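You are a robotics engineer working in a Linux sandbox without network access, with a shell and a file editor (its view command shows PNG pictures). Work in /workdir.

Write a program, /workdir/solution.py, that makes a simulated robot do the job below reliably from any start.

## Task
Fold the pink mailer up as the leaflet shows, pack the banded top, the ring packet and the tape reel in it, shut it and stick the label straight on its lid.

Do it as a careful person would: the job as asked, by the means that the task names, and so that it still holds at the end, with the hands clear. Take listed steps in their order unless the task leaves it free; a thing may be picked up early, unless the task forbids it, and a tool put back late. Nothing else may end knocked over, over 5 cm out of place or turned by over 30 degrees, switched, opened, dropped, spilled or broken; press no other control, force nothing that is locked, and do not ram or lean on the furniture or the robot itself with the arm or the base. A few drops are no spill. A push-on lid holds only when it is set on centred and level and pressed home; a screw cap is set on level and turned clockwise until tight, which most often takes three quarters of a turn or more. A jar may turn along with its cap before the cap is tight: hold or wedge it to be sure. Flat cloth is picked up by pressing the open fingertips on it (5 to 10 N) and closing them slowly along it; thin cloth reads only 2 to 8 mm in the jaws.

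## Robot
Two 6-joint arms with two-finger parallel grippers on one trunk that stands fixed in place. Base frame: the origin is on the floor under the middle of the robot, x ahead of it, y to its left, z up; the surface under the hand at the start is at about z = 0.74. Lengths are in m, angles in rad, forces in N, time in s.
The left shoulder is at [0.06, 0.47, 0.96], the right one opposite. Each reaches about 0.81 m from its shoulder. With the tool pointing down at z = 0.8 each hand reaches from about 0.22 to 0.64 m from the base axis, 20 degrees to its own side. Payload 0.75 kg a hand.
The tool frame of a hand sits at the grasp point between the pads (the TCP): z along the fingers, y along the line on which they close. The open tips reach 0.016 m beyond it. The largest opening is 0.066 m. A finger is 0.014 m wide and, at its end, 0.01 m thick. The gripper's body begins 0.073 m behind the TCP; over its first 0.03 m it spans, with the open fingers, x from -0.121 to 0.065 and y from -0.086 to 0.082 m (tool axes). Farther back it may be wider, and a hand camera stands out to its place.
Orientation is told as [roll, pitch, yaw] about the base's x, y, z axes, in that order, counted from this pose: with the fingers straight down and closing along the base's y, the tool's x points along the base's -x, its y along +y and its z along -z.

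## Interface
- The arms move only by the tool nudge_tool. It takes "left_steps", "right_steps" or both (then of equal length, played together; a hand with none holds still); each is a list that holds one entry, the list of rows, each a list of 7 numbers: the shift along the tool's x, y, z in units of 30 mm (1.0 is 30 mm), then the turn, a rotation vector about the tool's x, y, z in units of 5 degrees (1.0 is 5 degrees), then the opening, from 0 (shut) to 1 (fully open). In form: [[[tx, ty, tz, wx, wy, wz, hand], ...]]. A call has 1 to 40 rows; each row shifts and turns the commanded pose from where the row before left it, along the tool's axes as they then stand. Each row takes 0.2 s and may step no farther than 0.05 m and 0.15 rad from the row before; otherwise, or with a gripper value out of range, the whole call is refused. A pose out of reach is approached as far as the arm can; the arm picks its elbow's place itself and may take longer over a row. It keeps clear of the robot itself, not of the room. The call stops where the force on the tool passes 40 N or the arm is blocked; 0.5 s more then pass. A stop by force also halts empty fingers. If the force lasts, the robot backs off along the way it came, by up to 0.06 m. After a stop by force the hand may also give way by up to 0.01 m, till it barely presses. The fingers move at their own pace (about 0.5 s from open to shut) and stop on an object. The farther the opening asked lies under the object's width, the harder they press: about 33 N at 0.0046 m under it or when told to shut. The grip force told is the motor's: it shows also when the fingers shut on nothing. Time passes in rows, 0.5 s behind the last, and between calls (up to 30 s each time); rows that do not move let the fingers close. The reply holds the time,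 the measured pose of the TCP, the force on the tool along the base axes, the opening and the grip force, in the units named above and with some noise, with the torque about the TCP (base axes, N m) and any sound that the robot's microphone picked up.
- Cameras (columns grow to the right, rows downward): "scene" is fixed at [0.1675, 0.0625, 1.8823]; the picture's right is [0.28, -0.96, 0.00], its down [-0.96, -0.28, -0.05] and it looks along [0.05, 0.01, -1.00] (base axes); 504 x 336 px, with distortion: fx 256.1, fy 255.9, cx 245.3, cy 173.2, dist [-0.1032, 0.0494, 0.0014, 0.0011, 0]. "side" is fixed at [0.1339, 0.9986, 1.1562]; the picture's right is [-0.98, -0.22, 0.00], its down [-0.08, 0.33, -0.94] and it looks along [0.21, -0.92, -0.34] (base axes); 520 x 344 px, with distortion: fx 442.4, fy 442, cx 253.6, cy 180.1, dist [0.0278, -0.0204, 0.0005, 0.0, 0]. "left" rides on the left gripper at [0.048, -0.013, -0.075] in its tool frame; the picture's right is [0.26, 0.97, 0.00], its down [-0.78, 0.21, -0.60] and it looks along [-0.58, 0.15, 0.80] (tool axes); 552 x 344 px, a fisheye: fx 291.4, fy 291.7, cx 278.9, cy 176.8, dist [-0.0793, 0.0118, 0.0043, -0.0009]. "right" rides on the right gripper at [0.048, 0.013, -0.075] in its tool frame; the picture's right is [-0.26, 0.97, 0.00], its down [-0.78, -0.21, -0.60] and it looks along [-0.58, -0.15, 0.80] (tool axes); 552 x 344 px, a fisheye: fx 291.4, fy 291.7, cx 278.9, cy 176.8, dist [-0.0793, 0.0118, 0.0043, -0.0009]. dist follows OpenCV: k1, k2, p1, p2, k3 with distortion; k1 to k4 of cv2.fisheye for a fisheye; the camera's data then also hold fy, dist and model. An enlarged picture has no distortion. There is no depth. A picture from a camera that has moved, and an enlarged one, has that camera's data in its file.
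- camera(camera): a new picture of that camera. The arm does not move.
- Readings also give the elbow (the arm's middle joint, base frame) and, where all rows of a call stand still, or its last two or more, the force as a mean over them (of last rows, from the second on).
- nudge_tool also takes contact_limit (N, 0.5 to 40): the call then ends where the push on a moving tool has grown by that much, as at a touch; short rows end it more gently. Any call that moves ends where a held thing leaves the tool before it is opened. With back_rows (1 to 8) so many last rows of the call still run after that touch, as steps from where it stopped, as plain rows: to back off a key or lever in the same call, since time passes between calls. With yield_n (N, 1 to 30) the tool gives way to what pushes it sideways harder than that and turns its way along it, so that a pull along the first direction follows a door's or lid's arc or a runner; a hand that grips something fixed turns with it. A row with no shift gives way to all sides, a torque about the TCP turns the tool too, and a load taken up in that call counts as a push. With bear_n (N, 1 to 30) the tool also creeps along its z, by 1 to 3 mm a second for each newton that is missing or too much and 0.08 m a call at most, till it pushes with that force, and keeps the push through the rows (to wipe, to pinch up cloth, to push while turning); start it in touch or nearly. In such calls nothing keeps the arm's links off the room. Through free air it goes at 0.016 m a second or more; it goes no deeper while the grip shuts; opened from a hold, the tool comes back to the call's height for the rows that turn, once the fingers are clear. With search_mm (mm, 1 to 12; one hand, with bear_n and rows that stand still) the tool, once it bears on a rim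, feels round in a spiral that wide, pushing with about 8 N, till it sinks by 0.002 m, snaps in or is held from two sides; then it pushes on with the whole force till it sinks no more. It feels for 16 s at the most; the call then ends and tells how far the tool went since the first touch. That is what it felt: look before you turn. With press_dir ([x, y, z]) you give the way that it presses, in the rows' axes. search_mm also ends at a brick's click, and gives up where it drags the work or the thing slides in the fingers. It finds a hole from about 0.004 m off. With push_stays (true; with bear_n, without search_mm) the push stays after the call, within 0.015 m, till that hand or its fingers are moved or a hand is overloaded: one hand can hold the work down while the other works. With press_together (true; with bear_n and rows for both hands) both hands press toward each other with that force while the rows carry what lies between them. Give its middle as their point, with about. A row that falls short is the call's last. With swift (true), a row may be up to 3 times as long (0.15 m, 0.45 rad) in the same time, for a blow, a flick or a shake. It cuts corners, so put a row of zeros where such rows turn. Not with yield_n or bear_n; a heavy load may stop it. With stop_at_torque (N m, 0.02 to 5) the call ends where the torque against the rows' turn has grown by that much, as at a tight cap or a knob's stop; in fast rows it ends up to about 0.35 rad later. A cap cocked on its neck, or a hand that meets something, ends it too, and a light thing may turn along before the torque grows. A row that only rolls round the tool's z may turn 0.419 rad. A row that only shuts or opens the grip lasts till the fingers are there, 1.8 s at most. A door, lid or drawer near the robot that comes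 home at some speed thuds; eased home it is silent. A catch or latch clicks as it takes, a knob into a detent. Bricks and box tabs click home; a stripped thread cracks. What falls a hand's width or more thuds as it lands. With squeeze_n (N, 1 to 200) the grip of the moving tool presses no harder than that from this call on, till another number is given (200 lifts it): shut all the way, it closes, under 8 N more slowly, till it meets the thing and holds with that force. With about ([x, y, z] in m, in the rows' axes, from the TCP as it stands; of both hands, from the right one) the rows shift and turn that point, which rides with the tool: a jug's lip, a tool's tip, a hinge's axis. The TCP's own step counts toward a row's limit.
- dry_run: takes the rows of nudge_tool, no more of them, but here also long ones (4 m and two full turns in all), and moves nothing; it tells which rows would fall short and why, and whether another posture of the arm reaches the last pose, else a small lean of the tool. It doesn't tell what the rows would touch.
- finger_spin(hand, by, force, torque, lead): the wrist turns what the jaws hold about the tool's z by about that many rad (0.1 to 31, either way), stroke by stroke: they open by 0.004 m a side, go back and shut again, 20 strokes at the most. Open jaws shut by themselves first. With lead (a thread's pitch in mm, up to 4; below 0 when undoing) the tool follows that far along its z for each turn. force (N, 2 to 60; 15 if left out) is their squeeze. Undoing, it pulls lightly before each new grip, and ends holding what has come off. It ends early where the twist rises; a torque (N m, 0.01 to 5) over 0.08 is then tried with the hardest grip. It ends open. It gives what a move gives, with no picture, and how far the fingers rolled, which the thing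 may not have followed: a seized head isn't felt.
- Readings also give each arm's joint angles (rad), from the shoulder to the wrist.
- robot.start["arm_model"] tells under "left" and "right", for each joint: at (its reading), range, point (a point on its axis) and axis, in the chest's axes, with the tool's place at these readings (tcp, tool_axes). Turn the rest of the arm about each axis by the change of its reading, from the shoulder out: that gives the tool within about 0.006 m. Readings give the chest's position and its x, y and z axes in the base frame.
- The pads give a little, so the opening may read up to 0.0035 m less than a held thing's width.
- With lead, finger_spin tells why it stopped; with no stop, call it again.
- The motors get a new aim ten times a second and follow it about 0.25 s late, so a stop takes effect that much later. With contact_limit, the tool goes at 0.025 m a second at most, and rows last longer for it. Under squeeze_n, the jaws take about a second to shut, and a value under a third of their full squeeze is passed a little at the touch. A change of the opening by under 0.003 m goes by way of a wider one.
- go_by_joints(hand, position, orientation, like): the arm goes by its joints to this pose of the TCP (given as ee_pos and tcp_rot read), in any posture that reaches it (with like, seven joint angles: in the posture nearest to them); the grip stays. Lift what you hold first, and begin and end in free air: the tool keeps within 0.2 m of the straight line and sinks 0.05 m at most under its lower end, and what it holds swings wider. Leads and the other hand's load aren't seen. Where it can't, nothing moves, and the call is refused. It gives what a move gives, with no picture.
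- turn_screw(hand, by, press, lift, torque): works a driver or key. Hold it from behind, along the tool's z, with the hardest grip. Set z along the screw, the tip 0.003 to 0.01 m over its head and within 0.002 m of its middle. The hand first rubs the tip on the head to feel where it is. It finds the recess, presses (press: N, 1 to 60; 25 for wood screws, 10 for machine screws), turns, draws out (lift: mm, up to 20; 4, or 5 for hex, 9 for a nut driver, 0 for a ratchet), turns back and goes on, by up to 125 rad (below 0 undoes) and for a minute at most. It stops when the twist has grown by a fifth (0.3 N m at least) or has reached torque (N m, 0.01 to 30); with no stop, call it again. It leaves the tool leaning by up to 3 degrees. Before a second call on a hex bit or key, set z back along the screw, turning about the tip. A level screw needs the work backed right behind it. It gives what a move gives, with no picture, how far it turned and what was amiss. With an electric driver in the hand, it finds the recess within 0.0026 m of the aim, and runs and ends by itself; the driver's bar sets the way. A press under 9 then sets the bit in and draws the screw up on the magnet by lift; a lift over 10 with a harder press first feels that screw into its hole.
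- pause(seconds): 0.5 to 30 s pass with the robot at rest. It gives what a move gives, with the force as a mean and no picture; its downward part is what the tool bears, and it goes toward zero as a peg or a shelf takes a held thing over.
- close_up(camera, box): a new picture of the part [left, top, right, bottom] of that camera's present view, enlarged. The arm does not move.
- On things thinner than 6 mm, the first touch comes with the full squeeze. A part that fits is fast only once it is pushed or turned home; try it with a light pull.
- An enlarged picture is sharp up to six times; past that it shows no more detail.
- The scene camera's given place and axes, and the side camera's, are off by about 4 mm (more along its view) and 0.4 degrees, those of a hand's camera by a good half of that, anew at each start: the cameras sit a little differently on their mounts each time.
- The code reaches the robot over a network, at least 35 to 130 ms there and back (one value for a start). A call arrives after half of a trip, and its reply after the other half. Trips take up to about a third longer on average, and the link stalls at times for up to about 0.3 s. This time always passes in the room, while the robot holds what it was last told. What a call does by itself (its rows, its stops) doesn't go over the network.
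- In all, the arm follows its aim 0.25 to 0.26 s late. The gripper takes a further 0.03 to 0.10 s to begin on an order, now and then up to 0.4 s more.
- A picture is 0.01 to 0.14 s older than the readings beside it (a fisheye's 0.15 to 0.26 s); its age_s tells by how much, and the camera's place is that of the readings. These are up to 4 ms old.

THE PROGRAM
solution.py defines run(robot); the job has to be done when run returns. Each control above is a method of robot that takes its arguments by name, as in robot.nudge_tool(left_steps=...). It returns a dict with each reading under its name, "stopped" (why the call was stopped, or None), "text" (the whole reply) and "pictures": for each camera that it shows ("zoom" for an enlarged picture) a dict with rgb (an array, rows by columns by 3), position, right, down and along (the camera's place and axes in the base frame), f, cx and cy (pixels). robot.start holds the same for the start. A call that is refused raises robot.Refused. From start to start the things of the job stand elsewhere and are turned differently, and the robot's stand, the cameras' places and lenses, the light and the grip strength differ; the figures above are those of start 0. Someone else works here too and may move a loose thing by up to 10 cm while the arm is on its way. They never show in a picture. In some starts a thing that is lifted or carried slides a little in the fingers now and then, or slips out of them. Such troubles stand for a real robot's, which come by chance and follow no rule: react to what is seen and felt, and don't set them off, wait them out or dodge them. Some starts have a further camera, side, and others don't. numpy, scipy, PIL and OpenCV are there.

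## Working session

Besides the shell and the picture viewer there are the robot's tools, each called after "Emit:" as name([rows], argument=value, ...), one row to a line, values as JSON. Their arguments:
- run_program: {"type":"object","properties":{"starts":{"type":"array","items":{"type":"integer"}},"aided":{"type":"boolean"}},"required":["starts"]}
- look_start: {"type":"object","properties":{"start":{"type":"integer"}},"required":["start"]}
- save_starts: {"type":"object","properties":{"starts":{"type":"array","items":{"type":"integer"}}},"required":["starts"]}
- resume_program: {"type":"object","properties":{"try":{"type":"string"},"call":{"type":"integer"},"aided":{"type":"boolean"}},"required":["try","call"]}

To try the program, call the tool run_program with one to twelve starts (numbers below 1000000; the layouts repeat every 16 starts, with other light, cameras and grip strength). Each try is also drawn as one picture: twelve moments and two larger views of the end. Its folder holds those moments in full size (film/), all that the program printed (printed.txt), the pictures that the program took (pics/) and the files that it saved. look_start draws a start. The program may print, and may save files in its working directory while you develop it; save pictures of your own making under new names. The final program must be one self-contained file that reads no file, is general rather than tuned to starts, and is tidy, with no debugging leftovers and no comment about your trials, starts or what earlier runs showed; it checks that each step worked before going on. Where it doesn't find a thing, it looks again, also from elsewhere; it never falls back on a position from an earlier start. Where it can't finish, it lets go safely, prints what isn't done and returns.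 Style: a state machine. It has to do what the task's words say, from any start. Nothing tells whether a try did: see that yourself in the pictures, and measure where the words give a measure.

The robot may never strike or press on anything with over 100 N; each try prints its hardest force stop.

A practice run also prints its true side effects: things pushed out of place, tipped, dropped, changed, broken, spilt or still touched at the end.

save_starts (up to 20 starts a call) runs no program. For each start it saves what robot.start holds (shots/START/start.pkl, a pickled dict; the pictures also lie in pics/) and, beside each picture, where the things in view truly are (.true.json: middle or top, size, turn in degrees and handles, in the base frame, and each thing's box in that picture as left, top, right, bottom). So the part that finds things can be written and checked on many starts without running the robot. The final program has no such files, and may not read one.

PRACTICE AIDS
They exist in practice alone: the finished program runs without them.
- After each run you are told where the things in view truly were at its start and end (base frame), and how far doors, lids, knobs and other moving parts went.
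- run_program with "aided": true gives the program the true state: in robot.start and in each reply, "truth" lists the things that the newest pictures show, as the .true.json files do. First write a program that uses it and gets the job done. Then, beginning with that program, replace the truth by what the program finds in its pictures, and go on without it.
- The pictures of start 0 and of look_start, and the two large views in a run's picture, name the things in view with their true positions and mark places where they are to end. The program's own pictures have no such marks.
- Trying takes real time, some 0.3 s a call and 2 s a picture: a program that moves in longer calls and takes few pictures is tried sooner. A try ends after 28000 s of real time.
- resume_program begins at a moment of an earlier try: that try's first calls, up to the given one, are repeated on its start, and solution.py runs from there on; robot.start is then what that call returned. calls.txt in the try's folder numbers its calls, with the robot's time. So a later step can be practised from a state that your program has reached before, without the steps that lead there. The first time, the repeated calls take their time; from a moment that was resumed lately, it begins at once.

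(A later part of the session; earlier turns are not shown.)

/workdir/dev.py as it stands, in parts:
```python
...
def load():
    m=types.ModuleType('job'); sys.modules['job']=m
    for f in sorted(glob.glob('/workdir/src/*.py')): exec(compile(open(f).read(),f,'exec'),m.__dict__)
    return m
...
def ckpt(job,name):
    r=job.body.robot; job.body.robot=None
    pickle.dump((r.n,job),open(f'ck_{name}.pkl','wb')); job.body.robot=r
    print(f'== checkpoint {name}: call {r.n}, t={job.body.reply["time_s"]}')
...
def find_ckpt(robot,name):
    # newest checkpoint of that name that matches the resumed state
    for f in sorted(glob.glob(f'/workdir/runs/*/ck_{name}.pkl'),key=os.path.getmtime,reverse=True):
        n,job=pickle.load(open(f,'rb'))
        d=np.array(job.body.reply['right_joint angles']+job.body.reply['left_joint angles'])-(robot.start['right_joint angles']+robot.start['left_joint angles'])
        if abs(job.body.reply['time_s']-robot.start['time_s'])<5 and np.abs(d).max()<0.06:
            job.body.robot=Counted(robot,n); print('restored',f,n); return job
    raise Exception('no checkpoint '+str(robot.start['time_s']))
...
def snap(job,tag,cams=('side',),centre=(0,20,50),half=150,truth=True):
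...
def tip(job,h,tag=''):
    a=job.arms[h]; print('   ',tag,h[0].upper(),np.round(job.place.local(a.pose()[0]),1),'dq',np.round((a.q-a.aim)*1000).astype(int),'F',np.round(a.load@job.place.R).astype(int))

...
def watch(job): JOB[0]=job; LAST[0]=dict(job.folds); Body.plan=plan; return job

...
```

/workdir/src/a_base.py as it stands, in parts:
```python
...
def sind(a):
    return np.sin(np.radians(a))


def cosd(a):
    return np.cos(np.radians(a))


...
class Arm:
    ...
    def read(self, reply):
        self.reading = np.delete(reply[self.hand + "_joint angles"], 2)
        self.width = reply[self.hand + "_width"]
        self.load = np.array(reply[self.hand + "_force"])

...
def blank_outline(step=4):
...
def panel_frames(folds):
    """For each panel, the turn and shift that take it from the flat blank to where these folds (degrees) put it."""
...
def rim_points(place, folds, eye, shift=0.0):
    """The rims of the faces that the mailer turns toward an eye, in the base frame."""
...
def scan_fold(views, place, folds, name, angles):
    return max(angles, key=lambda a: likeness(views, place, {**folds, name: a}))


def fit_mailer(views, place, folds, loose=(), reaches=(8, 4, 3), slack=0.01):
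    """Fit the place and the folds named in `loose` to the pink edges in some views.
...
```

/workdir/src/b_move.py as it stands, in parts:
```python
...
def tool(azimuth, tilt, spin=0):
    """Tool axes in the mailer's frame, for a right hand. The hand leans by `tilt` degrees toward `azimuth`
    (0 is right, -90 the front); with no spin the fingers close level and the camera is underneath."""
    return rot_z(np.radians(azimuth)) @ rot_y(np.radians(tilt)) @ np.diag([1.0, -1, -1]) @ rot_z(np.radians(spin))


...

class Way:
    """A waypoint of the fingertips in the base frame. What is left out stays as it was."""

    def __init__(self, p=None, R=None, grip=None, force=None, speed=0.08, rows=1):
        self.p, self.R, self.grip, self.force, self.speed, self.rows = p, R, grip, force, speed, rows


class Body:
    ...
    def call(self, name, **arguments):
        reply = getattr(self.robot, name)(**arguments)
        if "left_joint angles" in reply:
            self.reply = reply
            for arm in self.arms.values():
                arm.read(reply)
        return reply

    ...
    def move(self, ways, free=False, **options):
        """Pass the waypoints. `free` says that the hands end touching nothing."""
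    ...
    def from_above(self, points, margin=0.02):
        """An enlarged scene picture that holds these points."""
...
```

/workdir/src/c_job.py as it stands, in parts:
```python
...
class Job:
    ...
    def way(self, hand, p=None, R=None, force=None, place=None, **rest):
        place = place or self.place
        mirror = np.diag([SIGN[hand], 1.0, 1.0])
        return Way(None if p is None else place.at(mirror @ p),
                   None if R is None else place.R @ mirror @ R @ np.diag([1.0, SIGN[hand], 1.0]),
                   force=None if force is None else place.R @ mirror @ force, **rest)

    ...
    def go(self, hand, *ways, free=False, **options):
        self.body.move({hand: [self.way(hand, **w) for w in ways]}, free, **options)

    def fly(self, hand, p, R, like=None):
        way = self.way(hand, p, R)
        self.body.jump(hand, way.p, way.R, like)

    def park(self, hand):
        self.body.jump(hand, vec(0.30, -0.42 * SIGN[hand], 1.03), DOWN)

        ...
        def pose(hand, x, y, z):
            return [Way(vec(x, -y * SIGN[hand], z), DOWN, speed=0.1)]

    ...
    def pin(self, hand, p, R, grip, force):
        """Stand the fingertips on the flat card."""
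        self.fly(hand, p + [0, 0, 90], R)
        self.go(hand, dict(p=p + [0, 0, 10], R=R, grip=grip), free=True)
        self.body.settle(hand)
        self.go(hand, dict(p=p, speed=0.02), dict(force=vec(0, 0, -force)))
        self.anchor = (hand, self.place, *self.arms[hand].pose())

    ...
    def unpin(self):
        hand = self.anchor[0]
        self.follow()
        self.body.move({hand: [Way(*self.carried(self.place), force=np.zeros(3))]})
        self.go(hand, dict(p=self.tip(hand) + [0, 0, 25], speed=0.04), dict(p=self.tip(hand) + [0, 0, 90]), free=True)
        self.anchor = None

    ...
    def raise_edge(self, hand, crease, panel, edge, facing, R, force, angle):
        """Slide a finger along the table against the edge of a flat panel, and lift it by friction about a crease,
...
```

```bash
cd /workdir; cat src/c_job.py; cat dev.py; cat clear.py; cat solution.py; cat sh.py; cat pr.sh
```

```text
# ---------------------------------------------------------------- the job

def other(hand):
    return "left" if hand == "right" else "right"


class Job:
    def __init__(self, robot):
        self.body = Body(robot)
        self.arms = self.body.arms
        self.place = None
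        self.anchor = None
        self.folds = {}

    # -- poses in the mailer's frame, written for the right hand; the left hand's are their mirror images

    def way(self, hand, p=None, R=None, force=None, place=None, **rest):
        place = place or self.place
        mirror = np.diag([SIGN[hand], 1.0, 1.0])
        return Way(None if p is None else place.at(mirror @ p),
                   None if R is None else place.R @ mirror @ R @ np.diag([1.0, SIGN[hand], 1.0]),
                   force=None if force is None else place.R @ mirror @ force, **rest)

    def tip(self, hand):
        return self.place.local(self.arms[hand].pose()[0]) * [SIGN[hand], 1, 1]

    def go(self, hand, *ways, free=False, **options):
        self.body.move({hand: [self.way(hand, **w) for w in ways]}, free, **options)

    def fly(self, hand, p, R, like=None):
        way = self.way(hand, p, R)
        self.body.jump(hand, way.p, way.R, like)

    def park(self, hand):
        self.body.jump(hand, vec(0.30, -0.42 * SIGN[hand], 1.03), DOWN)

    # -- finding and calibrating

    def limber(self):
        """Move both hands up, down, out and in through free air, to learn their joints' friction."""
        def pose(hand, x, y, z):
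            return [Way(vec(x, -y * SIGN[hand], z), DOWN, speed=0.1)]

        for point in ((0.36, 0.26, 0.93), (0.36, 0.26, 0.96), (0.40, 0.21, 0.96), (0.40, 0.21, 0.92), (0.36, 0.26, 0.94),
                      (0.39, 0.22, 0.92), (0.39, 0.22, 0.96), (0.35, 0.27, 0.96), (0.35, 0.27, 0.92), (0.30, 0.42, 1.03)):
            self.body.move({hand: pose(hand, *point) for hand in HANDS}, free=True)

    def survey(self):
        body = self.body
        for hand in HANDS:
            self.park(hand)
        self.limber()
        rough = find_blank(body.picture("scene"))
        if rough is None:
            raise Trouble("the flat mailer was not found")
        above = body.from_above(rough.at(blank_outline()[0]))
        self.place = fit_blank(above, rough)
        views = []
        square = Place(self.place.x[0], self.place.x[1], 0)
        for hand in HANDS:
            for k, (u, v, w, azimuth, tilt, spin) in enumerate((
                    (80, -10, 150, -60, 20, 30), (40, 60, 110, -80, 35, 0), (90, 40, 100, 20, 30, 80),
                    (110, 0, 140, -30, 10, -30), (70, -20, 90, -70, 30, -70), (30, 30, 130, -30, 35, -20))):
                way = self.way(hand, vec(u, v, w), tool(azimuth, tilt, spin), place=square, speed=0.12)
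                try:
                    if k == 0:
                        body.jump(hand, way.p, way.R)
                    body.move({hand: [way, Way(rows=2)]}, free=True)
                except Trouble as e:
                    print(hand, k, e)
                    continue
                view = body.picture(hand)
                weight = locate_camera(view, self.place)
                if weight is not None:
                    views.append((view, weight))
            self.park(hand)
        self.place, rms = calibrate(body, self.place, views)
        print("calibrated", len(views), round(rms, 2), self.place.x, [np.round(a.lag[:, 1:3].ravel() * 1000, 1) for a in self.arms.values()])
        P, N = blank_outline()
        P, N = self.place.at(P), N @ self.place.R.T
        for reach in (14, 6, 3):
            seen, edge, normal = above.match_outline(P, N, reach)
            fit = least_squares(lambda x: np.r_[((above.project(P[seen], turn(x[:3]) @ above.told[0], above.told[1] + x[3:]) - edge) * normal).sum(1), x / 0.005],
                                body.scene_error, loss="soft_l1", f_scale=0.5, x_scale=0.01)
            body.scene_error = fit.x
            body.correct(above)
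        body.scene.camera = "scene"
        body.correct(body.scene)

    # -- holding the card down

    def pin(self, hand, p, R, grip, force):
        """Stand the fingertips on the flat card."""
        self.fly(hand, p + [0, 0, 90], R)
        self.go(hand, dict(p=p + [0, 0, 10], R=R, grip=grip), free=True)
        self.body.settle(hand)
        self.go(hand, dict(p=p, speed=0.02), dict(force=vec(0, 0, -force)))
        self.anchor = (hand, self.place, *self.arms[hand].pose())

    def follow(self):
        """The card has gone where the hand that pins it has."""
        hand, place, p0, R0 = self.anchor
        p1, R1 = self.arms[hand].pose()
        yaw = turn_of(R1 @ R0.T)[2]
        self.place = Place(*(p1 + rot_z(yaw) @ (place.origin - p0))[:2], place.x[2] + yaw)

    def carried(self, goal):
        """The pose of the pinning hand that has the card at `goal`."""
        _, place, p0, R0 = self.anchor
        return goal.at(place.local(p0)), goal.R @ place.R.T @ R0

    def slide(self, x, y):
        """Drag the mailer there with the hand that pins it."""
        hand, goal = self.anchor[0], Place(x, y, self.place.x[2])
        pull = 3 * unit(goal.origin - self.place.origin)
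        self.body.move({hand: [Way(force=pull - 10 * EZ), Way(*self.carried(goal), speed=0.05), Way(force=-10 * EZ)]})
        self.follow()

    def square_up(self, goal):
        """Drag the flat blank to its working place, with one finger of each hand on it."""
        for _ in range(5):
            miss = goal.x - self.place.x
            print("  square", np.round(miss * [1000, 1000, 57.3], 1))
            if np.abs(miss / [0.008, 0.012, 0.05]).max() < 1:
                return
            start, end = self.place, Place(*goal.x[:2], self.place.x[2] + np.clip(miss[2], -0.36, 0.36))
            stance = Place(np.clip(start.x[0], 0.29, 0.35), start.x[1], 0)

            def stand(height, place=start, **rest):
                ways = {h: self.way(h, vec(95, 0, height), tool(0, 15, 90), place=stance, **rest) for h in HANDS}
                return {h: [Way(place.at(start.local(w.p)), place.R @ start.R.T @ w.R, 0, w.force, w.speed)]
                        for h, w in ways.items()}

            def both(*steps, free=False):
                self.body.move({h: [s[h][0] for s in steps] for h in HANDS}, free)

            both(stand(90, speed=0.15), stand(12), free=True)
            both(stand(2, speed=0.03), stand(2, force=-7 * EZ))
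            both(*[stand(2, Place(*x), speed=0.05) for x in np.linspace(start.x, end.x, 4)[1:]])
            for h in HANDS:
                print("   ", h, np.round(self.body.error(h) / MM, 1))
            both(stand(2, end, force=0 * EZ), stand(40, end))
            self.place = end
            self.relook()
        raise Trouble("the blank could not be squared up")

    def unpin(self):
        hand = self.anchor[0]
        self.follow()
        self.body.move({hand: [Way(*self.carried(self.place), force=np.zeros(3))]})
        self.go(hand, dict(p=self.tip(hand) + [0, 0, 25], speed=0.04), dict(p=self.tip(hand) + [0, 0, 90]), free=True)
        self.anchor = None

    def relook(self):
        place = fit_blank(self.body.from_above(self.place.at(blank_outline()[0])), self.place, (20, 10, 5, 3))
        print("  relook", np.round((place.x - self.place.x) * [1000, 1000, 57.3], 1))
        self.place = place
        if self.anchor:
            self.anchor = (self.anchor[0], place, *self.arms[self.anchor[0]].pose())

    def point(self, panel, uv, folds=None):
        """Where a point of a panel is, for the right hand's side, with these folds."""
        R, t = panel_frames(self.folds if folds is None else folds)[panel]
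        return R @ vec(*uv, CARD / 2) + t

    def raise_edge(self, hand, crease, panel, edge, facing, R, force, angle):
        """Slide a finger along the table against the edge of a flat panel, and lift it by friction about a crease,
        while the other hand braces the card against the push. The edge faces the azimuth `facing`."""
        outward = vec(cosd(facing), sind(facing), 0)
        start = vec(*edge, -1) + outward * support(R, outward) + EZ * support(R, EZ)
        self.go(hand, dict(p=start + 4 * outward + 10 * EZ, R=R, grip=0), free=True)
        self.body.settle(hand)
        self.go(hand, dict(p=start + 4 * outward, speed=0.02), dict(force=-4 * EZ))
        print("  down", self.tip(hand) - start)
        push = -force * outward
        ways = [dict(p=start, force=push - 4 * EZ, rows=4), dict(force=push - EZ, rows=2)]
        for a in [2, 6, *np.linspace(12, angle, int(angle / 7))]:
            shift = self.point(panel, edge, {crease: a}) - self.point(panel, edge, {})
            ways.append(dict(p=start + shift, speed=0.06,
                             force=panel_frames({crease: a})[panel][0] @ push * np.interp(a, [18, 45], [1, 0.5])))
        ways = [self.way(hand, **w) for w in ways]
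        hold = self.arms[other(hand)].force
        braces = [Way(force=hold - 0.75 * w.force * [1, 1, 0]) for w in ways]
        self.folds[crease] = angle
        self.body.move({hand: ways, other(hand): braces})
        return hold
# development harness: loads src/*.py into one module, checkpoints, snapshots
import sys,types,glob,pickle,os,json
def load():
    m=types.ModuleType('job'); sys.modules['job']=m
    for f in sorted(glob.glob('/workdir/src/*.py')): exec(compile(open(f).read(),f,'exec'),m.__dict__)
    return m
J=load(); globals().update({k:v for k,v in J.__dict__.items() if not k.startswith('__')})
np.set_printoptions(precision=3,suppress=True,linewidth=200)
class Counted:
    def __init__(s,robot,n=0): s._r=robot; s.n=n; s.start=robot.start; s.Refused=robot.Refused; s.truth={}
    def __getattr__(s,k):
        f=getattr(s._r,k)
        def g(**a):
            s.n+=1
            r=f(**a)
            for t in r.get('truth',[]): s.truth[t['name']]=dict(t,n=s.n)
            for l in r['text'].split('\n'):
                if 'sound' in l or 'heard' in l or 'short' in l: print('  [%d] %s'%(s.n,l))
            if r['stopped']: print('  [%d] STOP'%s.n,r['stopped'])
            return r
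        return g
def ckpt(job,name):
    r=job.body.robot; job.body.robot=None
    pickle.dump((r.n,job),open(f'ck_{name}.pkl','wb')); job.body.robot=r
    print(f'== checkpoint {name}: call {r.n}, t={job.body.reply["time_s"]}')
def restore(robot,path):
    n,job=pickle.load(open(path,'rb')); job.body.robot=Counted(robot,n); return job
def find_ckpt(robot,name):
    # newest checkpoint of that name that matches the resumed state
    for f in sorted(glob.glob(f'/workdir/runs/*/ck_{name}.pkl'),key=os.path.getmtime,reverse=True):
        n,job=pickle.load(open(f,'rb'))
        d=np.array(job.body.reply['right_joint angles']+job.body.reply['left_joint angles'])-(robot.start['right_joint angles']+robot.start['left_joint angles'])
        if abs(job.body.reply['time_s']-robot.start['time_s'])<5 and np.abs(d).max()<0.06:
            job.body.robot=Counted(robot,n); print('restored',f,n); return job
    raise Exception('no checkpoint '+str(robot.start['time_s']))
SN=[0]
def snap(job,tag,cams=('side',),centre=(0,20,50),half=150,truth=True):
    b=job.body; SN[0]+=1
    for c in cams:
        if c=='side':
            if not hasattr(b,'side_view'): b.side_view=b.picture('side')
            v=b.side_view; P=job.place.at(centre); q=v.project(P); h=half*MM*v.data['f']/np.linalg.norm(P-v.t)
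            v=b.picture('side',[max(0,q[0]-1.5*h),max(0,q[1]-h),min(519,q[0]+1.5*h),min(343,q[1]+h)])
        elif c=='scene': v=b.from_above(job.place.at(np.array(centre)+np.array([[1,1,0],[-1,1,0],[1,-1,0],[-1,-1,0]])*half*0.8))
        else: v=b.picture(c)
        cv2.imwrite(f's{SN[0]:02d}_{tag}_{c}.png',v.rgb[:,:,::-1]); 
        vv=View.__new__(View); vv.__dict__={k:x for k,x in v.__dict__.items() if k not in('light','pink','evidence')}
        pickle.dump((vv,job.place.x,{h:(a.q,a.width) for h,a in job.arms.items()},dict(b.robot.truth),b.robot.n),open(f's{SN[0]:02d}_{tag}_{c}.pkl','wb'))
    state(job,f'{SN[0]:02d} {tag}',len(cams) if truth else 0)
def state(job,tag,k=0):
    b=job.body; T=b.robot.truth; s=''
    if k:
        for n,t in sorted(T.items()):
            if t['n']>b.robot.n-k and 'now' in t and abs(t['now'])>0.5: s+=' %s=%d'%(''.join(w[0] for w in n.split()[2:]).upper(),round(t['now']))
        m=T.get('pink mailer')
        if m and m['n']>b.robot.n-k: s+=' | box %s yaw %.1f tilt %s'%(np.round(job.place.local(m['centre'])).astype(int),m['yaw']+90-np.degrees(job.place.x[2]),m['tilt'])
    print(f'[{b.robot.n}] {tag}:',' '.join('%s%s e%s F%s w%.0f'%(h[0].upper(),np.round(job.place.local(a.pose()[0])).astype(int),np.round(b.error(h)@job.place.R/MM).astype(int),np.round(a.load@job.place.R).astype(int),a.width/MM) for h,a in job.arms.items() if a.pose()[0][2]<1.0).replace('  ',' ').replace('  ',' '),s)

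def tip(job,h,tag=''):
    a=job.arms[h]; print('   ',tag,h[0].upper(),np.round(job.place.local(a.pose()[0]),1),'dq',np.round((a.q-a.aim)*1000).astype(int),'F',np.round(a.load@job.place.R).astype(int))

import clear
JOB=[None]; LAST=[{}]
_plan=Body.plan
def plan(self,ways):
    steps=_plan(self,ways); job=JOB[0]
    if job is not None and job.place is not None and not getattr(job,'nocheck',0):
        n=max(map(len,steps.values())); res={}; f0,f1=LAST[0],dict(job.folds)
        for i in sorted(set(np.linspace(0,n-1,min(n,6)).astype(int))):
            t=(i+1)/n; f={k:f0.get(k,0)*(1-t)+f1.get(k,0)*t for k in {*f0,*f1}}
            clear.check(job,{h:steps[h][i][:2] if h in steps else (a.q,a.grip) for h,a in self.arms.items()},f,res)
        LAST[0]=f1; r=clear.report(res,6)
        if r: print('  [%d] near: %s'%(self.robot.n+1,r))
    return steps
def watch(job): JOB[0]=job; LAST[0]=dict(job.folds); Body.plan=plan; return job

def short(n): return n.replace('pink mailer ','').replace(' wall top',' top').replace(' wall','').replace('tuck flap','tuck').replace('lid wing','wing')
def true_folds(T): return {short(n):t['now'] for n,t in T.items() if 'now' in t}
def reload_view(f):
    vv,px,Q,T,n=pickle.load(open(f,'rb')); v=View(dict(vv.data,rgb=vv.rgb)); v.R,v.t=vv.R,vv.t; v.camera=vv.camera
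    return v,Place(*px),T
def overlay(v,place,folds,scale=1):
    im=cv2.resize(v.rgb[:,:,::-1].copy(),None,fx=scale,fy=scale,interpolation=cv2.INTER_CUBIC)
    for q in v.project(rim_points(place,folds,v.t)):
        if abs(q).max()<3000: cv2.circle(im,tuple(np.round((q+0.5)*scale-0.5).astype(int).tolist()),1 if scale>1 else 0,(0,255,0),-1)
    return im
# dev only: clearance of planned moves against panels, table, plate and the other hand
import numpy as np, cv2, sys
J=sys.modules['job']
def box(x,y,z,s=12):
    g=[np.linspace(a,b,max(2,int(abs(b-a)/s)+2)) for a,b in (x,y,z)]
    P=np.stack(np.meshgrid(*g),-1).reshape(-1,3)
    on=sum((P[:,i]==g[i][0])|(P[:,i]==g[i][-1]) for i in range(3))>0
    return P[on]
FIX={'rail':box((-30,30),(-84,84),(-117,-89)),'cam':box((35,66),(-30,30),(-115,-88)),'brk':box((-121,-35),(-25,25),(-160,-113)),'wrist':box((-32,32),(-32,32),(-245,-115))}
def parts(arm,q,grip):
    p,R,pts,_=arm.chain(q); g=grip*33; F=[]
    for z in np.arange(28,89,6):
        w=min(28,7+21*z/66); t=min(26,max(10,0.45*z))
        F+=[(x,s*(g+y),-z) for x in(-w,0,w) for s in(-1,1) for y in ((0,) if x else (0,t))]
    out={k:v*1e-3@R.T+p for k,v in dict(FIX,fing=np.array(F)).items()}
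    d=J.unit(pts[2]-pts[3]); a=J.unit(np.cross(d,[0,0,1.])); b=np.cross(d,a)
    out['fore']=np.array([pts[3]+d*s+0.03*(a*np.cos(k)+b*np.sin(k)) for s in np.arange(0,0.3,0.02) for k in np.arange(0,6.28,0.785)])
    return out
def seg_dist(P,poly):
    A=np.array(poly,float); B=np.roll(A,-1,0); D=B-A
    t=np.clip(((P[:,None]-A)*D).sum(2)/((D*D).sum(1)+1e-9),0,1); d=np.linalg.norm(P[:,None]-A-t[...,None]*D,axis=2).min(1)
    c=((A[:,1]>P[:,None,1])!=(B[:,1]>P[:,None,1]))&(P[:,None,0]<D[:,0]*(P[:,None,1]-A[:,1])/(D[:,1]+1e-12)+A[:,0])
    return np.where(c.sum(1)%2,0,d)
def check(job,Q,folds,res):
    S={h:parts(job.arms[h],*Q[h]) for h in Q}
    def note(k,d): res[k]=min(res.get(k,1e9),d)
    fr=J.panel_frames(folds)
    for h,ps in S.items():
        for k,P in ps.items():
            note((h[0],k,'table'),(P[:,2].min()-0.74)*1e3)
            note((h[0],k,'plate'),np.maximum(P[:,0]-0.18,P[:,2]-0.833).min()*1e3)
            L=job.place.local(P)
            if np.abs(L).max(1).min()>300: continue
            for n,(R,t) in fr.items():
                X=(L-t)@R; near=np.abs(X[:,2]-1.35)<20
                if near.any(): note((h[0],k,n),np.hypot(seg_dist(X[near,:2],J.PANELS[n][3]),X[near,2]-1.35).min()-1.35)
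    from scipy.spatial import cKDTree
    for k,P in S['left'].items():
        T=cKDTree(P)
        for k2,P2 in S['right'].items(): note(('l',k,'R'+k2),T.query(P2,distance_upper_bound=0.1)[0].min()*1e3-18)
def report(res,limit=8):
    return ' '.join('%s:%s-%s=%.0f'%(*k,d) for k,d in sorted(res.items(),key=lambda x:x[1]) if d<limit)
import sys; sys.path.insert(0,'/workdir')
from dev import *
def run(robot):
    job=find_ckpt(robot,'back1')
    b=job.body; h='right'; l='left'; a=job.arms[h]
    def ang(n):
        b.picture('right'); T=b.robot.truth; t=T['pink mailer '+n]; return t['now'] if t['n']==b.robot.n else np.nan, t['centre'][0]
    def look():
        b.picture('scene'); m=b.robot.truth['pink mailer']; job.place=Place(m['centre'][0]+0.0065,m['centre'][1]-0.0055,np.radians(m['yaw']+90-0.2)); print(job.place.x)
    hold=job.arms[l].force
    R=tool(90,1,0)
    job.fly(h,vec(35,-132,80),R,vec(1,0.5,1.5,0,1,-2))
    out=vec(0,-1,0)
    for R,P in ((tool(90,1,0),9),(tool(0,20,-90),9)):
        start=vec(35,-121.3,-1)+out*support(R,out)+EZ*support(R,EZ)
        job.go(h,dict(p=start+out*6+40*EZ,force=0*EZ),dict(p=start+4*out+10*EZ,R=R,grip=0),free=True); b.settle(h)
        job.go(h,dict(p=start+4*out,speed=0.02),dict(force=-4*EZ))
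        def st(tag):
            f,x=ang('front wall'); print('%s FW %.1f = %.1f mm x %.3f'%(tag,f,72.3*sind(f),x),np.round(job.tip(h)-start,1),np.round((a.q-a.aim)*1000).astype(int))
        st('down')
        for p in (3,6,P):
            b.move({h:[job.way(h,start,force=-p*out-EZ,rows=2)],l:[job.way(l,force=0.75*p*out-20*EZ)]}); st('P%d'%p)
        for z in (3,6,9,12,15,19,24):
            job.go(h,dict(p=start+z*EZ-out*z*z/144,force=-P*out)); st('z%d'%z)
            if job.tip(h)[1]>start[1]+14: break
        b.move({h:[job.way(h,start+40*EZ+out*8,force=0*EZ)],l:[Way(force=hold)]})
# montage of the snapshots of the newest run:  sh.py cols scale [pattern] [run]
import sys,glob,os
from mont import mont
D=sys.argv[4] if len(sys.argv)>4 else max(glob.glob('/workdir/runs/*'),key=os.path.getmtime)
pat=sys.argv[3] if len(sys.argv)>3 else 's*'
F=sorted(sum([glob.glob(f'{D}/{p}.png') for p in pat.split(',')],[])); print(D,len(F))
mont(F,'/workdir/v/a.png',int(sys.argv[1]),float(sys.argv[2]))
#!/bin/bash
# newest run's printed text and a montage: pr.sh cols scale pattern
D=$(ls -dt /workdir/runs/* | head -1); cut -c1-200 $D/printed.txt | head -${4:-0}; python /workdir/sh.py $1 $2 "$3"
```

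View /workdir/start0/pics/000_side.png

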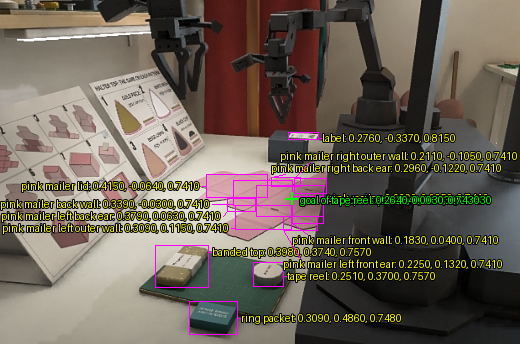

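```bash
cd /workdir; ls runs | tail -12; ls v; ls runs/027_start5; cat runs/027_start5/printed.txt | cut -c1-220; cat mont.py
```

```text
019_start5
019_start9
020_start5
021_start12
021_start5
022_start5
023_start5
024_start5
025_start5
026_start5
027_start5
028_start5
a.png
all.png
b.png
blank.png
s0_left.png
s0_right.png
s0_scene.png
s0_side.png
calls.txt
ck_back1.pkl
ck_front1.pkl
ck_pinned.pkl
film
film.png
pics
printed.txt
s01_up_side.pkl
s01_up_side.png
s02_free_scene.pkl
s02_free_scene.png
s02_free_side.pkl
s02_free_side.png
s03_up_side.pkl
s03_up_side.png
s04_free_scene.pkl
s04_free_scene.png
s04_free_side.pkl
s04_free_side.png
solution.py
restored /workdir/runs/021_start5/ck_square.pkl 52
  relook [ 2.6 -0.2 -0.8]
== checkpoint pinned: call 57, t=80.8
  down [ 2.177  1.868 -0.595]
  [62] near: r:fing-right wing=-1 l:rail-back=2 l:rail-lid=2 l:rail-left wing=5
[64] 01 up: L[6 8 6] e[2 1 0] F[-6 -5 27] w0 R[ 89 135 135] e[ 1 -2 -3] F[-6 10 1] w0  BW=52 L=12 RLW=10 | box [-5 -5  1] yaw 0.9 tilt 0
  [65] near: l:rail-back=2 l:rail-lid=2 l:rail-left wing=5
  [66] near: l:rail-back=6 l:rail-lid=6
[68] 02 free: L[6 9 6] e[2 1 0] F[-4 -1 27] w0 R[201 59 198] e[ 1 -1 -2] F[-5 6 0] w0  BW=14 L=-1 | box [-5 -5  1] yaw 0.9 tilt 0
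  [69] near: l:rail-lid=-1 l:fing-lid=-1 l:fing-back=-0 l:rail-left wing=3 l:cam-left wing=3
[ 0.391  0.016 -0.003]
== checkpoint back1: call 71, t=101.5
  [73] near: l:rail-Rcam=5
  [74] near: l:rail-Rcam=5
  down [ 0.663 -4.073  0.011]
  [75] near: r:fing-front=-1
[76] 03 up: L[6 9 6] e[ 5 -9 0] F[-2 0 28] w0 R[ 33 -82 53] e[ 8 15 -5] F[ 4 -2 -3] w0  BW=17 LOW=1 L=-1 | box [-5 -4  1] yaw 0.2 tilt 0
  [77] near: l:brk-Rcam=-3
[80] 04 free: L[7 9 6] e[ 5 -8 0] F[-4 -5 29] w0 R[202 -99 149] e[ 2 1 -1] F[-7 4 -2] w0  BW=17 LOW=1 L=-1 | box [-5 -4  1] yaw 0.2 tilt 0
== checkpoint front1: call 80, t=114.2
import cv2,numpy as np,sys,os
def mont(files,out,cols=3,scale=1.0):
    L=[cv2.imread(f) if isinstance(f,str) else f for f in files]
    L=[cv2.resize(l,None,fx=scale,fy=scale,interpolation=cv2.INTER_CUBIC if scale>1 else cv2.INTER_AREA) for l in L]
    for l,f in zip(L,files):
        if isinstance(f,str):
            cv2.putText(l,os.path.basename(f)[:-4],(3,14),0,0.5,(0,0,0),3);cv2.putText(l,os.path.basename(f)[:-4],(3,14),0,0.5,(0,255,255),1)
    rows=[]
    W=max(l.shape[1] for l in L)
    for i in range(0,len(L),cols):
        r=L[i:i+cols]; H=max(l.shape[0] for l in r)
        o=np.zeros((H,W*cols,3),np.uint8)
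        for j,l in enumerate(r): o[:l.shape[0],j*W:j*W+l.shape[1]]=l
        rows.append(o)
    cv2.imwrite(out,np.vstack(rows))
if __name__=='__main__':
    mont(sys.argv[3:],'/workdir/v/a.png',int(sys.argv[1]),float(sys.argv[2]))
```

```bash
cd /workdir; python - <<'E'
import re
s=open('src/b_move.py').read()
s=s.replace('''class Way:
''','''def finger_shape(grip=0.0):
    """Points on the edges of both fingers (mm, in the tool's axes, from the middle between their ends)."""
    z = np.arange(0, 90, 2.0)
    wide, thick = np.minimum(28, 7 + z * 0.32), np.clip(0.45 * z, 10, 26)
    return np.concatenate([np.c_[sx * x, sy * (33 * grip + y), -z] for sx in (1, -1) for sy in (1, -1)
                           for x, y in ((wide, 0 * z), (7 + 0 * z, thick), ((wide + 7) / 2, thick / 2))])


def against(R, folds, panels, uv, face=-1):
    """Where the shut fingertips are when they touch the outer face of some panels that lie in one plane, over `uv`.
    With face=1 it is the inner face."""
    axes, shift = panel_frames(folds)[panels[0]]
    points = finger_shape() @ R.T @ axes + vec(*uv, 0)
    outlines = [np.array(PANELS[name][3], np.float32) for name in panels]
    over = [any(cv2.pointPolygonTest(o, (u, v), False) >= 0 for o in outlines) for u, v, _ in points]
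    return axes @ vec(*uv, CARD * (face > 0) - face * (face * points[over, 2]).min()) + shift


class Way:
''')
open('src/b_move.py','w').write(s)
s=open('src/c_job.py').read()
s=s.replace('''    def point(self, panel''','''    def look(self, **spans):
        """Find the mailer's place from above, and the folds that are named, each within its span of angles."""
        spans = {name.replace("_", " "): span for name, span in spans.items()}
        view = self.body.from_above(np.r_[rim_points(self.place, self.folds, self.body.scene.t),
                                          self.place.at(blank_outline()[0])])
        place, folds = self.place, dict(self.folds)
        for reaches in ((20, 10, 5), (6, 4, 3)):
            for name, (low, high) in spans.items():
                folds[name] = scan_fold([view], place, folds, name, np.arange(low, high + 1, 3))
            place, folds, doubt, n = fit_mailer([view], place, folds, list(spans), reaches)
        print("  look", np.round((place.x - self.place.x) * [1000, 1000, 57.3], 1), n,
              {k: "%.1f+-%.1f" % (folds[k], doubt[k]) for k in spans})
        self.place, self.folds = place, folds
        if self.anchor:
            self.anchor = (self.anchor[0], place, *self.arms[self.anchor[0]].pose())

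    def point(self, panel''')
s=s.replace('''    def raise_edge(self, hand, crease, panel, edge, facing, R, force, angle):''','''    def raise_edge(self, hand, crease, panel, edge, facing, R, push, angle):''')
s=s.replace('''        push = -force * outward
''','')
open('src/c_job.py','w').write(s)
E
cat > solution.py <<'E'
import sys; sys.path.insert(0,'/workdir')
from dev import *
def run(robot):
    job=watch(find_ckpt(robot,'square'))
    b=job.body; h='right'; l='left'; a=job.arms[h]
    job.pin(l,vec(66,-12,7),tool(0,48,0),0,20)
    job.park(h)
    job.look()
    ckpt(job,'pinned')
    R=tool(-20,22,0)
    job.fly(h,vec(90,205,80),R)
    hold=job.raise_edge(h,'back','right wing',(85,205.6),69.7,R,-10*vec(cosd(58),sind(58),0),58)
    snap(job,'up',centre=(0,60,90),half=160)
    G=['back','lid','right wing','tuck']
    for ang,s,R in ((66,148,tool(10,22,0)),(76,135,tool(25,25,0)),(90,120,tool(25,25,0)),(110,115,tool(10,25,0))):
        job.folds['back']=ang
        b.move({h:[job.way(h,against(R,{'back':ang},G,(88,49+s)),R,force=0*EZ,speed=0.05)],l:[Way(force=hold)]})
        snap(job,'a%d'%ang,centre=(0,60,90),half=160)
    job.folds['back']=55
    job.go(h,dict(p=against(R,{'back':70},G,(88,49+120))),dict(p=vec(180,150,130)),dict(p=vec(220,80,180)),free=True)
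    job.look(back=(20,100))
    snap(job,'free',cams=('side','scene'),centre=(0,60,90),half=160)
    ckpt(job,'back1')
E
```

```text
(no output)
```

Emit:
resume_program(try="021_start5", call=52, aided=true)

```text
start 5: the program ran to its end; ended at 109 s after 29 calls; force stops 0; side effects: order box is still touched; picture: runs/029_start5/film.png
truly, at the start (base frame, m): pink mailer middle [0.334, 0.048, 0.741], turned -101.0 degrees; banded top middle [0.447, 0.372, 0.757], turned -83.0 degrees; pink mailer inside top [0.338, 0.047, 0.743], turned -101.0 degrees; ring packet middle [0.372, 0.389, 0.757], turned -95.0 degrees; tape reel middle [0.304, 0.341, 0.757], turned -87.0 degrees; label middle [0.325, -0.325, 0.815], turned -90.0 degrees; small green board middle [0.378, 0.369, 0.744], turned -87.0 degrees; pink mailer left inner wall middle [0.373, 0.243, 0.741], turned to 0.0 degrees (shut 90.0, open 0.0); pink mailer left wall top middle [0.365, 0.205, 0.741], turned to 0.0 degrees (shut 90.0, open 0.0); pink mailer right outer wall middle [0.31, -0.07, 0.741], turned to -0.0 degrees (shut 90.0, open 0.0); pink mailer right front ear middle [0.232, -0.035, 0.741], turned to -0.0 degrees (shut 90.0, open 0.0); pink mailer right wall top middle [0.302, -0.109, 0.741], turned to 0.0 degrees (shut 90.0, open 0.0); pink mailer front wall middle [0.25, 0.065, 0.741], turned to -0.0 degrees (shut 90.0, open 0.0); pink mailer left outer wall middle [0.357, 0.166, 0.741], turned to -0.0 degrees (shut 90.0, open 0.0); pink mailer right back ear middle [0.396, -0.068, 0.741], turned to 0.0 degrees (shut 90.0, open 0.0); pink mailer right inner wall middle [0.295, -0.147, 0.741], turned to 0.0 degrees (shut 90.0, open 0.0)
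truly, at the end (base frame, m): pink mailer middle [0.294, 0.032, 0.741], turned -92.0 degrees; banded top middle [0.447, 0.372, 0.757], turned -83.0 degrees; pink mailer inside top [0.298, 0.032, 0.743], turned -92.0 degrees; ring packet middle [0.372, 0.389, 0.757], turned -95.0 degrees; tape reel middle [0.304, 0.341, 0.757], turned -87.0 degrees; label middle [0.325, -0.325, 0.815], turned -90.0 degrees; pink mailer left outer wall middle [0.299, 0.152, 0.741], turned to 0.0 degrees (shut 90.0, open 0.0); pink mailer left front ear middle [0.214, 0.137, 0.742], turned to 0.1 degrees (shut 90.0, open 0.0); pink mailer left wall top middle [0.3, 0.192, 0.742], turned to 0.1 degrees (shut 90.0, open 0.0); pink mailer left back ear middle [0.381, 0.13, 0.748], turned to 0.0 degrees (shut 90.0, open 0.0); pink mailer front wall middle [0.209, 0.035, 0.742], turned to 0.0 degrees (shut 90.0, open 0.0); pink mailer back wall middle [0.379, 0.029, 0.748], turned to 10.8 degrees (shut 90.0, open 0.0); pink mailer left inner wall middle [0.302, 0.231, 0.742], turned to -0.0 degrees (shut 90.0, open 0.0); pink mailer left lid wing middle [0.464, 0.124, 0.762], turned to 0.0 degrees (shut 90.0, open 0.0); pink mailer lid middle [0.462, 0.026, 0.763], turned to -1.7 degrees (shut 90.0, open 0.0); pink mailer right front ear middle [0.207, -0.066, 0.742], turned to 0.0 degrees (shut 90.0, open 0.0)
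truly, parts that move: pink mailer left inner wall turns from 90 (shut) to 0 (open) degrees: 0 at the start, 0 to 0 on the way, -0 at the end; pink mailer left wall top turns from 90 (shut) to 0 (open) degrees: 0 at the start, 0 to 0.1 on the way, 0.1 at the end; pink mailer right outer wall turns from 90 (shut) to 0 (open) degrees: -0 at the start, -0 to -0 on the way, -0 at the end; pink mailer right front ear turns from 90 (shut) to 0 (open) degrees: -0 at the start, -0 to -0 on the way, 0 at the end; pink mailer right wall top turns from 90 (shut) to 0 (open) degrees: 0 at the start, 0 to 0.1 on the way, 0.1 at the end; pink mailer front wall turns from 90 (shut) to 0 (open) degrees: -0 at the start, -0 to -0 on the way, 0 at the end; pink mailer left outer wall turns from 90 (shut) to 0 (open) degrees: -0 at the start, -0 to -0 on the way, 0 at the end; pink mailer right back ear turns from 90 (shut) to 0 (open) degrees: 0 at the start, 0 to 0 on the way, 0 at the end
restored /workdir/runs/021_start5/ck_square.pkl 52
  look [ 1.9  1.  -0.8] 283 {}
== checkpoint pinned: call 60, t=83.6
  down [ 1.42   2.005 -0.581]
  [67] near: r:fing-right wing=-1
[69] 01 up: L[-64 -8 7] e[1 7 0] F[ 0 0 20] w0 R[ 79 128 127] e[-10 -14 -7] F[-8 8 -2] w0  BW=11 L=-2 | box [ -9 -13   1] yaw -0.1 tilt 0
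[71] 02 a66: L[-64 -9 7] e[1 6 0] F[ 1 2 22] w0 R[ 89 124 128] e[ 1 0 -2] F[ 7 -7 0] w0  BW=11 L=-2 | box [ -9 -13   1] yaw -0.1 tilt 0
  [72] near: l:rail-left wing=1
[73] 03 a76: L[-64 -10 7] e[1 5 0] F[ 1 0 22] w0 R[ 89 97 128] e[ 1 2 -1] F[-7 8 -2] w0  BW=11 L=-2 | box [ -9 -13   1] yaw -0.1 tilt 0
  [74] near: l:rail-left wing=1 r:fing-right wing=4
[75] 04 a90: L[-64 -10 7] e[1 4 0] F[ 1 0 21] w0 R[ 88 62 118] e[ 0 -1 -3] F[-7 8 -2] w0  BW=11 | box [ -9 -13   1] yaw -0.1 tilt 0
  [76] near: l:rail-left wing=-1 l:brk-left wing=-1 l:brk-tuck=-0 l:wrist-left wing=1 l:brk-lid=3 r:fing-right wing=5
[77] 05 a110: L[-64 -10 7] e[1 4 0] F[ 1 0 22] w0 R[ 88 19 111] e[ 0 -1 -2] F[-8 6 -3] w0  BW=11 | box [ -9 -13   1] yaw -0.1 tilt 0
  [78] near: l:rail-left wing=-1 l:brk-left wing=-1 l:brk-tuck=2 l:wrist-left wing=3 l:brk-lid=3
  look [-6.5  4.3 -0.9] 251 {'back': '9.2+-0.3'}
[81] 06 free: L[-59 -5 7] e[1 4 0] F[ 0 0 22] w0 R[224 92 179] e[ 2 2 -1] F[-4 7 -1] w0  BW=11 L=-2 | box [-5 -6  1] yaw 0.8 tilt 0
== checkpoint back1: call 81, t=108.3
```

```bash
cd /workdir; python - <<'E'
s=open('src/b_move.py').read()
a=s.index('def finger_shape'); b=s.index('class Way:')
s=s[:a]+'''def finger_shape(fingers):
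    """Points on the edges of the fingers named by 1 and -1 (mm, in the tool's axes, from the inner edge of the end)."""
    z = np.arange(0, 90, 2.0)
    wide, thick = np.minimum(28, 7 + z * 0.32), np.clip(0.45 * z, 10, 26)
    return np.concatenate([np.c_[sx * x, sy * y, -z] for sx in (1, -1) for sy in fingers
                           for x, y in ((wide, 0 * z), (7 + 0 * z, thick), ((wide + 7) / 2, thick / 2))])


def against(R, folds, panels, uv, finger=0, grip=0.0, face=-1):
    """Where the hand is when a finger (0 for both, shut) touches, over `uv`, the outer face of some panels that lie
    in one plane. With face=1 it is the inner face."""
    axes, shift = panel_frames(folds)[panels[0]]
    points = finger_shape([finger] if finger else [1, -1]) @ R.T @ axes + vec(*uv, 0)
    outlines = [np.array(PANELS[name][3], np.float32) for name in panels]
    over = [any(cv2.pointPolygonTest(o, (u, v), False) >= 0 for o in outlines) for u, v, _ in points]
    height = CARD * (face > 0) - face * (face * points[over, 2]).min()
    return axes @ vec(*uv, height) + shift - R[:, 1] * 33 * grip * finger


'''+s[b:]
open('src/b_move.py','w').write(s)
s=open('src/c_job.py').read()
s=s.replace('''        self.anchor = (hand, self.place, *self.arms[hand].pose())

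    def follow''','''        for _ in range(2):
            missing = force + 7 - self.arms[hand].load[2]
            if missing > 2:
                self.body.move({hand: [Way(force=self.arms[hand].force - min(missing, 8) * EZ)]})
        self.anchor = (hand, self.place, *self.arms[hand].pose())

    def follow''')
open('src/c_job.py','w').write(s)
E
cat > solution.py <<'E'
import sys; sys.path.insert(0,'/workdir')
from dev import *
def run(robot):
    job=watch(find_ckpt(robot,'square'))
    b=job.body; h='right'; l='left'; a=job.arms[h]
    job.pin(l,vec(0,-5,6),tool(0,33,0),0,20)
    job.park(h)
    job.look()
    ckpt(job,'pinned')
    R=tool(-20,22,0)
    job.fly(h,vec(90,205,80),R)
    hold=job.raise_edge(h,'back','right wing',(85,205.6),69.7,R,-10*vec(cosd(68),sind(68),0),52)
    snap(job,'up',centre=(0,60,90),half=160)
    job.folds['back']=15
    b.move({h:[job.way(h,job.tip(h)+[20,25,-10],force=0*EZ),job.way(h,vec(200,120,170))],l:[Way(force=hold)]})
    job.unpin()
    job.pin(l,vec(195,0,3.5),tool(0,8,180),0.8,14)
    job.look(back=(0,50))
    snap(job,'free',centre=(0,60,90),half=160)
    ckpt(job,'back1')
    G=['right wing','lid']
    def fork(ang,u=112):
        R=tool(0,60,np.clip(90-ang,-40,80))
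        return dict(p=against(R,{'back':ang},G,(u,175),-1,1),R=R,grip=1)
    a0=job.folds['back']
    w=fork(a0-4); w['p'][2]=max(w['p'][2],40)
    job.fly(h,w['p']+[60,0,60],w['R'])
    job.go(h,dict(w,p=w['p']+[40,0,0]),dict(w,speed=0.04),free=True)
    snap(job,'fork',centre=(0,60,90),half=160)
    for lo,hi in ((a0+5,90),(100,146)):
        job.folds['back']=hi
        job.go(h,*[fork(x) for x in np.linspace(lo,hi,8)],free=True)
        snap(job,'a%d'%hi,centre=(0,30,90),half=160)
    b.call('pause',seconds=20)
    job.folds['back']=80
    job.go(h,*[fork(x) for x in np.linspace(135,72,5)],free=True)
    w=fork(72)
    job.go(h,dict(p=w['p']-70*w['R'][:,2]),free=True)
    job.look(back=(50,110))
    snap(job,'free',cams=('side','scene'),centre=(0,60,90),half=160)
    ckpt(job,'back2')
E
```

```text
(no output)
```

Emit:
resume_program(try="021_start5", call=52, aided=true)

```text
start 5: the program crashed; ended at 92 s after 15 calls; force stops 1, the hardest at 40 N; side effects: order box is still touched; picture: runs/030_start5/film.png
truly, at the start (base frame, m): pink mailer middle [0.334, 0.048, 0.741], turned -101.0 degrees; banded top middle [0.447, 0.372, 0.757], turned -83.0 degrees; pink mailer inside top [0.338, 0.047, 0.743], turned -101.0 degrees; ring packet middle [0.372, 0.389, 0.757], turned -95.0 degrees; tape reel middle [0.304, 0.341, 0.757], turned -87.0 degrees; label middle [0.325, -0.325, 0.815], turned -90.0 degrees; small green board middle [0.378, 0.369, 0.744], turned -87.0 degrees; pink mailer left inner wall middle [0.373, 0.243, 0.741], turned to 0.0 degrees (shut 90.0, open 0.0); pink mailer left wall top middle [0.365, 0.205, 0.741], turned to 0.0 degrees (shut 90.0, open 0.0); pink mailer right outer wall middle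 [0.31, -0.07, 0.741], turned to -0.0 degrees (shut 90.0, open 0.0); pink mailer right front ear middle [0.232, -0.035, 0.741], turned to -0.0 degrees (shut 90.0, open 0.0); pink mailer right wall top middle [0.302, -0.109, 0.741], turned to 0.0 degrees (shut 90.0, open 0.0); pink mailer front wall middle [0.25, 0.065, 0.741], turned to -0.0 degrees (shut 90.0, open 0.0); pink mailer left outer wall middle [0.357, 0.166, 0.741], turned to -0.0 degrees (shut 90.0, open 0.0); pink mailer right back ear middle [0.396, -0.068, 0.741], turned to 0.0 degrees (shut 90.0, open 0.0); pink mailer right inner wall middle [0.295, -0.147, 0.741], turned to 0.0 degrees (shut 90.0, open 0.0)
truly, at the end (base frame, m): pink mailer middle [0.302, 0.027, 0.741], turned -91.0 degrees; banded top middle [0.447, 0.372, 0.757], turned -83.0 degrees; pink mailer inside top [0.306, 0.027, 0.743], turned -91.0 degrees; ring packet middle [0.372, 0.389, 0.757], turned -95.0 degrees; tape reel middle [0.304, 0.341, 0.757], turned -87.0 degrees; label middle [0.325, -0.325, 0.815], turned -90.0 degrees; pink mailer right lid wing middle [0.468, -0.076, 0.742], turned to 0.1 degrees (shut 90.0, open 0.0); pink mailer front wall middle [0.217, 0.029, 0.742], turned to 0.1 degrees (shut 90.0, open 0.0); pink mailer back wall middle [0.388, 0.025, 0.741], turned to 0.0 degrees (shut 90.0, open 0.0); pink mailer tuck flap middle [0.552, 0.021, 0.741], turned to 0.0 degrees (shut 90.0, open 0.0); pink mailer lid middle [0.472, 0.023, 0.741], turned to -0.0 degrees (shut 90.0, open 0.0); pink mailer left outer wall middle [0.305, 0.147, 0.742], turned to 0.1 degrees (shut 90.0, open 0.0); pink mailer left front ear middle [0.221, 0.13, 0.742], turned to 0.1 degrees (shut 90.0, open 0.0); pink mailer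 right outer wall middle [0.299, -0.093, 0.742], turned to 0.1 degrees (shut 90.0, open 0.0); pink mailer right back ear middle [0.384, -0.077, 0.742], turned to 0.0 degrees (shut 90.0, open 0.0); pink mailer right front ear middle [0.216, -0.073, 0.742], turned to 0.0 degrees (shut 90.0, open 0.0)
truly, parts that move: pink mailer left inner wall turns from 90 (shut) to 0 (open) degrees: 0 at the start, 0 to 0 on the way, 0 at the end; pink mailer left wall top turns from 90 (shut) to 0 (open) degrees: 0 at the start, 0 to 0.1 on the way, 0.1 at the end; pink mailer right outer wall turns from 90 (shut) to 0 (open) degrees: -0 at the start, -0 to 0.1 on the way, 0.1 at the end; pink mailer right front ear turns from 90 (shut) to 0 (open) degrees: -0 at the start, -0 to -0 on the way, 0 at the end; pink mailer right wall top turns from 90 (shut) to 0 (open) degrees: 0 at the start, 0 to 0.1 on the way, 0.1 at the end; pink mailer front wall turns from 90 (shut) to 0 (open) degrees: -0 at the start, -0 to 0.1 on the way, 0.1 at the end; pink mailer left outer wall turns from 90 (shut) to 0 (open) degrees: -0 at the start, -0 to 0.1 on the way, 0.1 at the end; pink mailer right back ear turns from 90 (shut) to 0 (open) degrees: 0 at the start, 0 to 0 on the way, 0 at the end
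restored /workdir/runs/021_start5/ck_square.pkl 52
  [54] near: l:brk-Rrail=-14
  [58] near: l:brk-Rrail=-17
  [59] near: l:brk-Rrail=-17
  look [ 2.3  0.4 -0.7] 313 {}
== checkpoint pinned: call 61, t=83.9
  down [ 1.437  3.91  -0.34 ]
  [67] near: r:fing-right wing=-0
  [67] STOP stopped in row 4 (left hand): the force on the tool passed its limit at 40 N (the readings are from after the stop); the commanded pose is now the measured one
Traceback (most recent call last):
  File "solution.py", line 12, in run
    hold=job.raise_edge(h,'back','right wing',(85,205.6),69.7,R,-10*vec(cosd(68),sind(68),0),52)
  File "/workdir/src/c_job.py", line 206, in raise_edge
    self.body.move({hand: ways, other(hand): braces})
    ~~~~~~~~~~~~~~^^^^^^^^^^^^^^^^^^^^^^^^^^^^^^^^^^^
  File "/workdir/src/b_move.py", line 116, in move
    raise Trouble("a move was stopped: %s" % reply["stopped"])
job.Trouble: a move was stopped: stopped in row 4 (left hand): the force on the tool passed its limit at 40 N (the readings are from after the stop); the commanded pose is now the measured one
```

```bash
cd /workdir; python - <<'E'
s=open('dev.py').read()
s=s.replace('''            if r['stopped']:''','''            if 'left_force' in r:
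                with open('log.txt','a') as o: o.write('%d %s t=%.1f '%(s.n,k,r['time_s'])+' '.join('%s p%s F%s w%.1f'%(h[0],np.round(np.array(r[h+'_ee_pos'])*1000).astype(int),np.round(r[h+'_force']).astype(int),r[h+'_width']*1000) for h in HANDS)+'\\n')
            if r['stopped']:''')
open('dev.py','w').write(s)
s=open('solution.py').read()
s=s.replace('''    job.pin(l,vec(0,-5,6),tool(0,33,0),0,20)
    job.park(h)
''','''    job.park(h)
    job.pin(l,vec(0,-5,6),tool(0,33,0),0,20)
''')
open('solution.py','w').write(s)
s=open('src/c_job.py').read()
s=s.replace('''            missing = force + 7 - self.arms[hand].load[2]
''','''            missing = force + 5 - self.arms[hand].load[2]
            print("  pin", self.arms[hand].load, self.arms[hand].force)
''')
open('src/c_job.py','w').write(s)
E
tail -12 runs/030_start5/calls.txt | cut -c1-200
```

```text
56 78.2 s nudge_tool
57 79.0 s nudge_tool
58 81.2 s nudge_tool
59 82.2 s nudge_tool
60 83.9 s go_by_joints
61 83.9 s close_up
62 86.1 s go_by_joints
63 87.8 s nudge_tool
64 88.5 s nudge_tool
65 89.3 s nudge_tool
66 90.6 s nudge_tool
67 92.0 s nudge_tool
```

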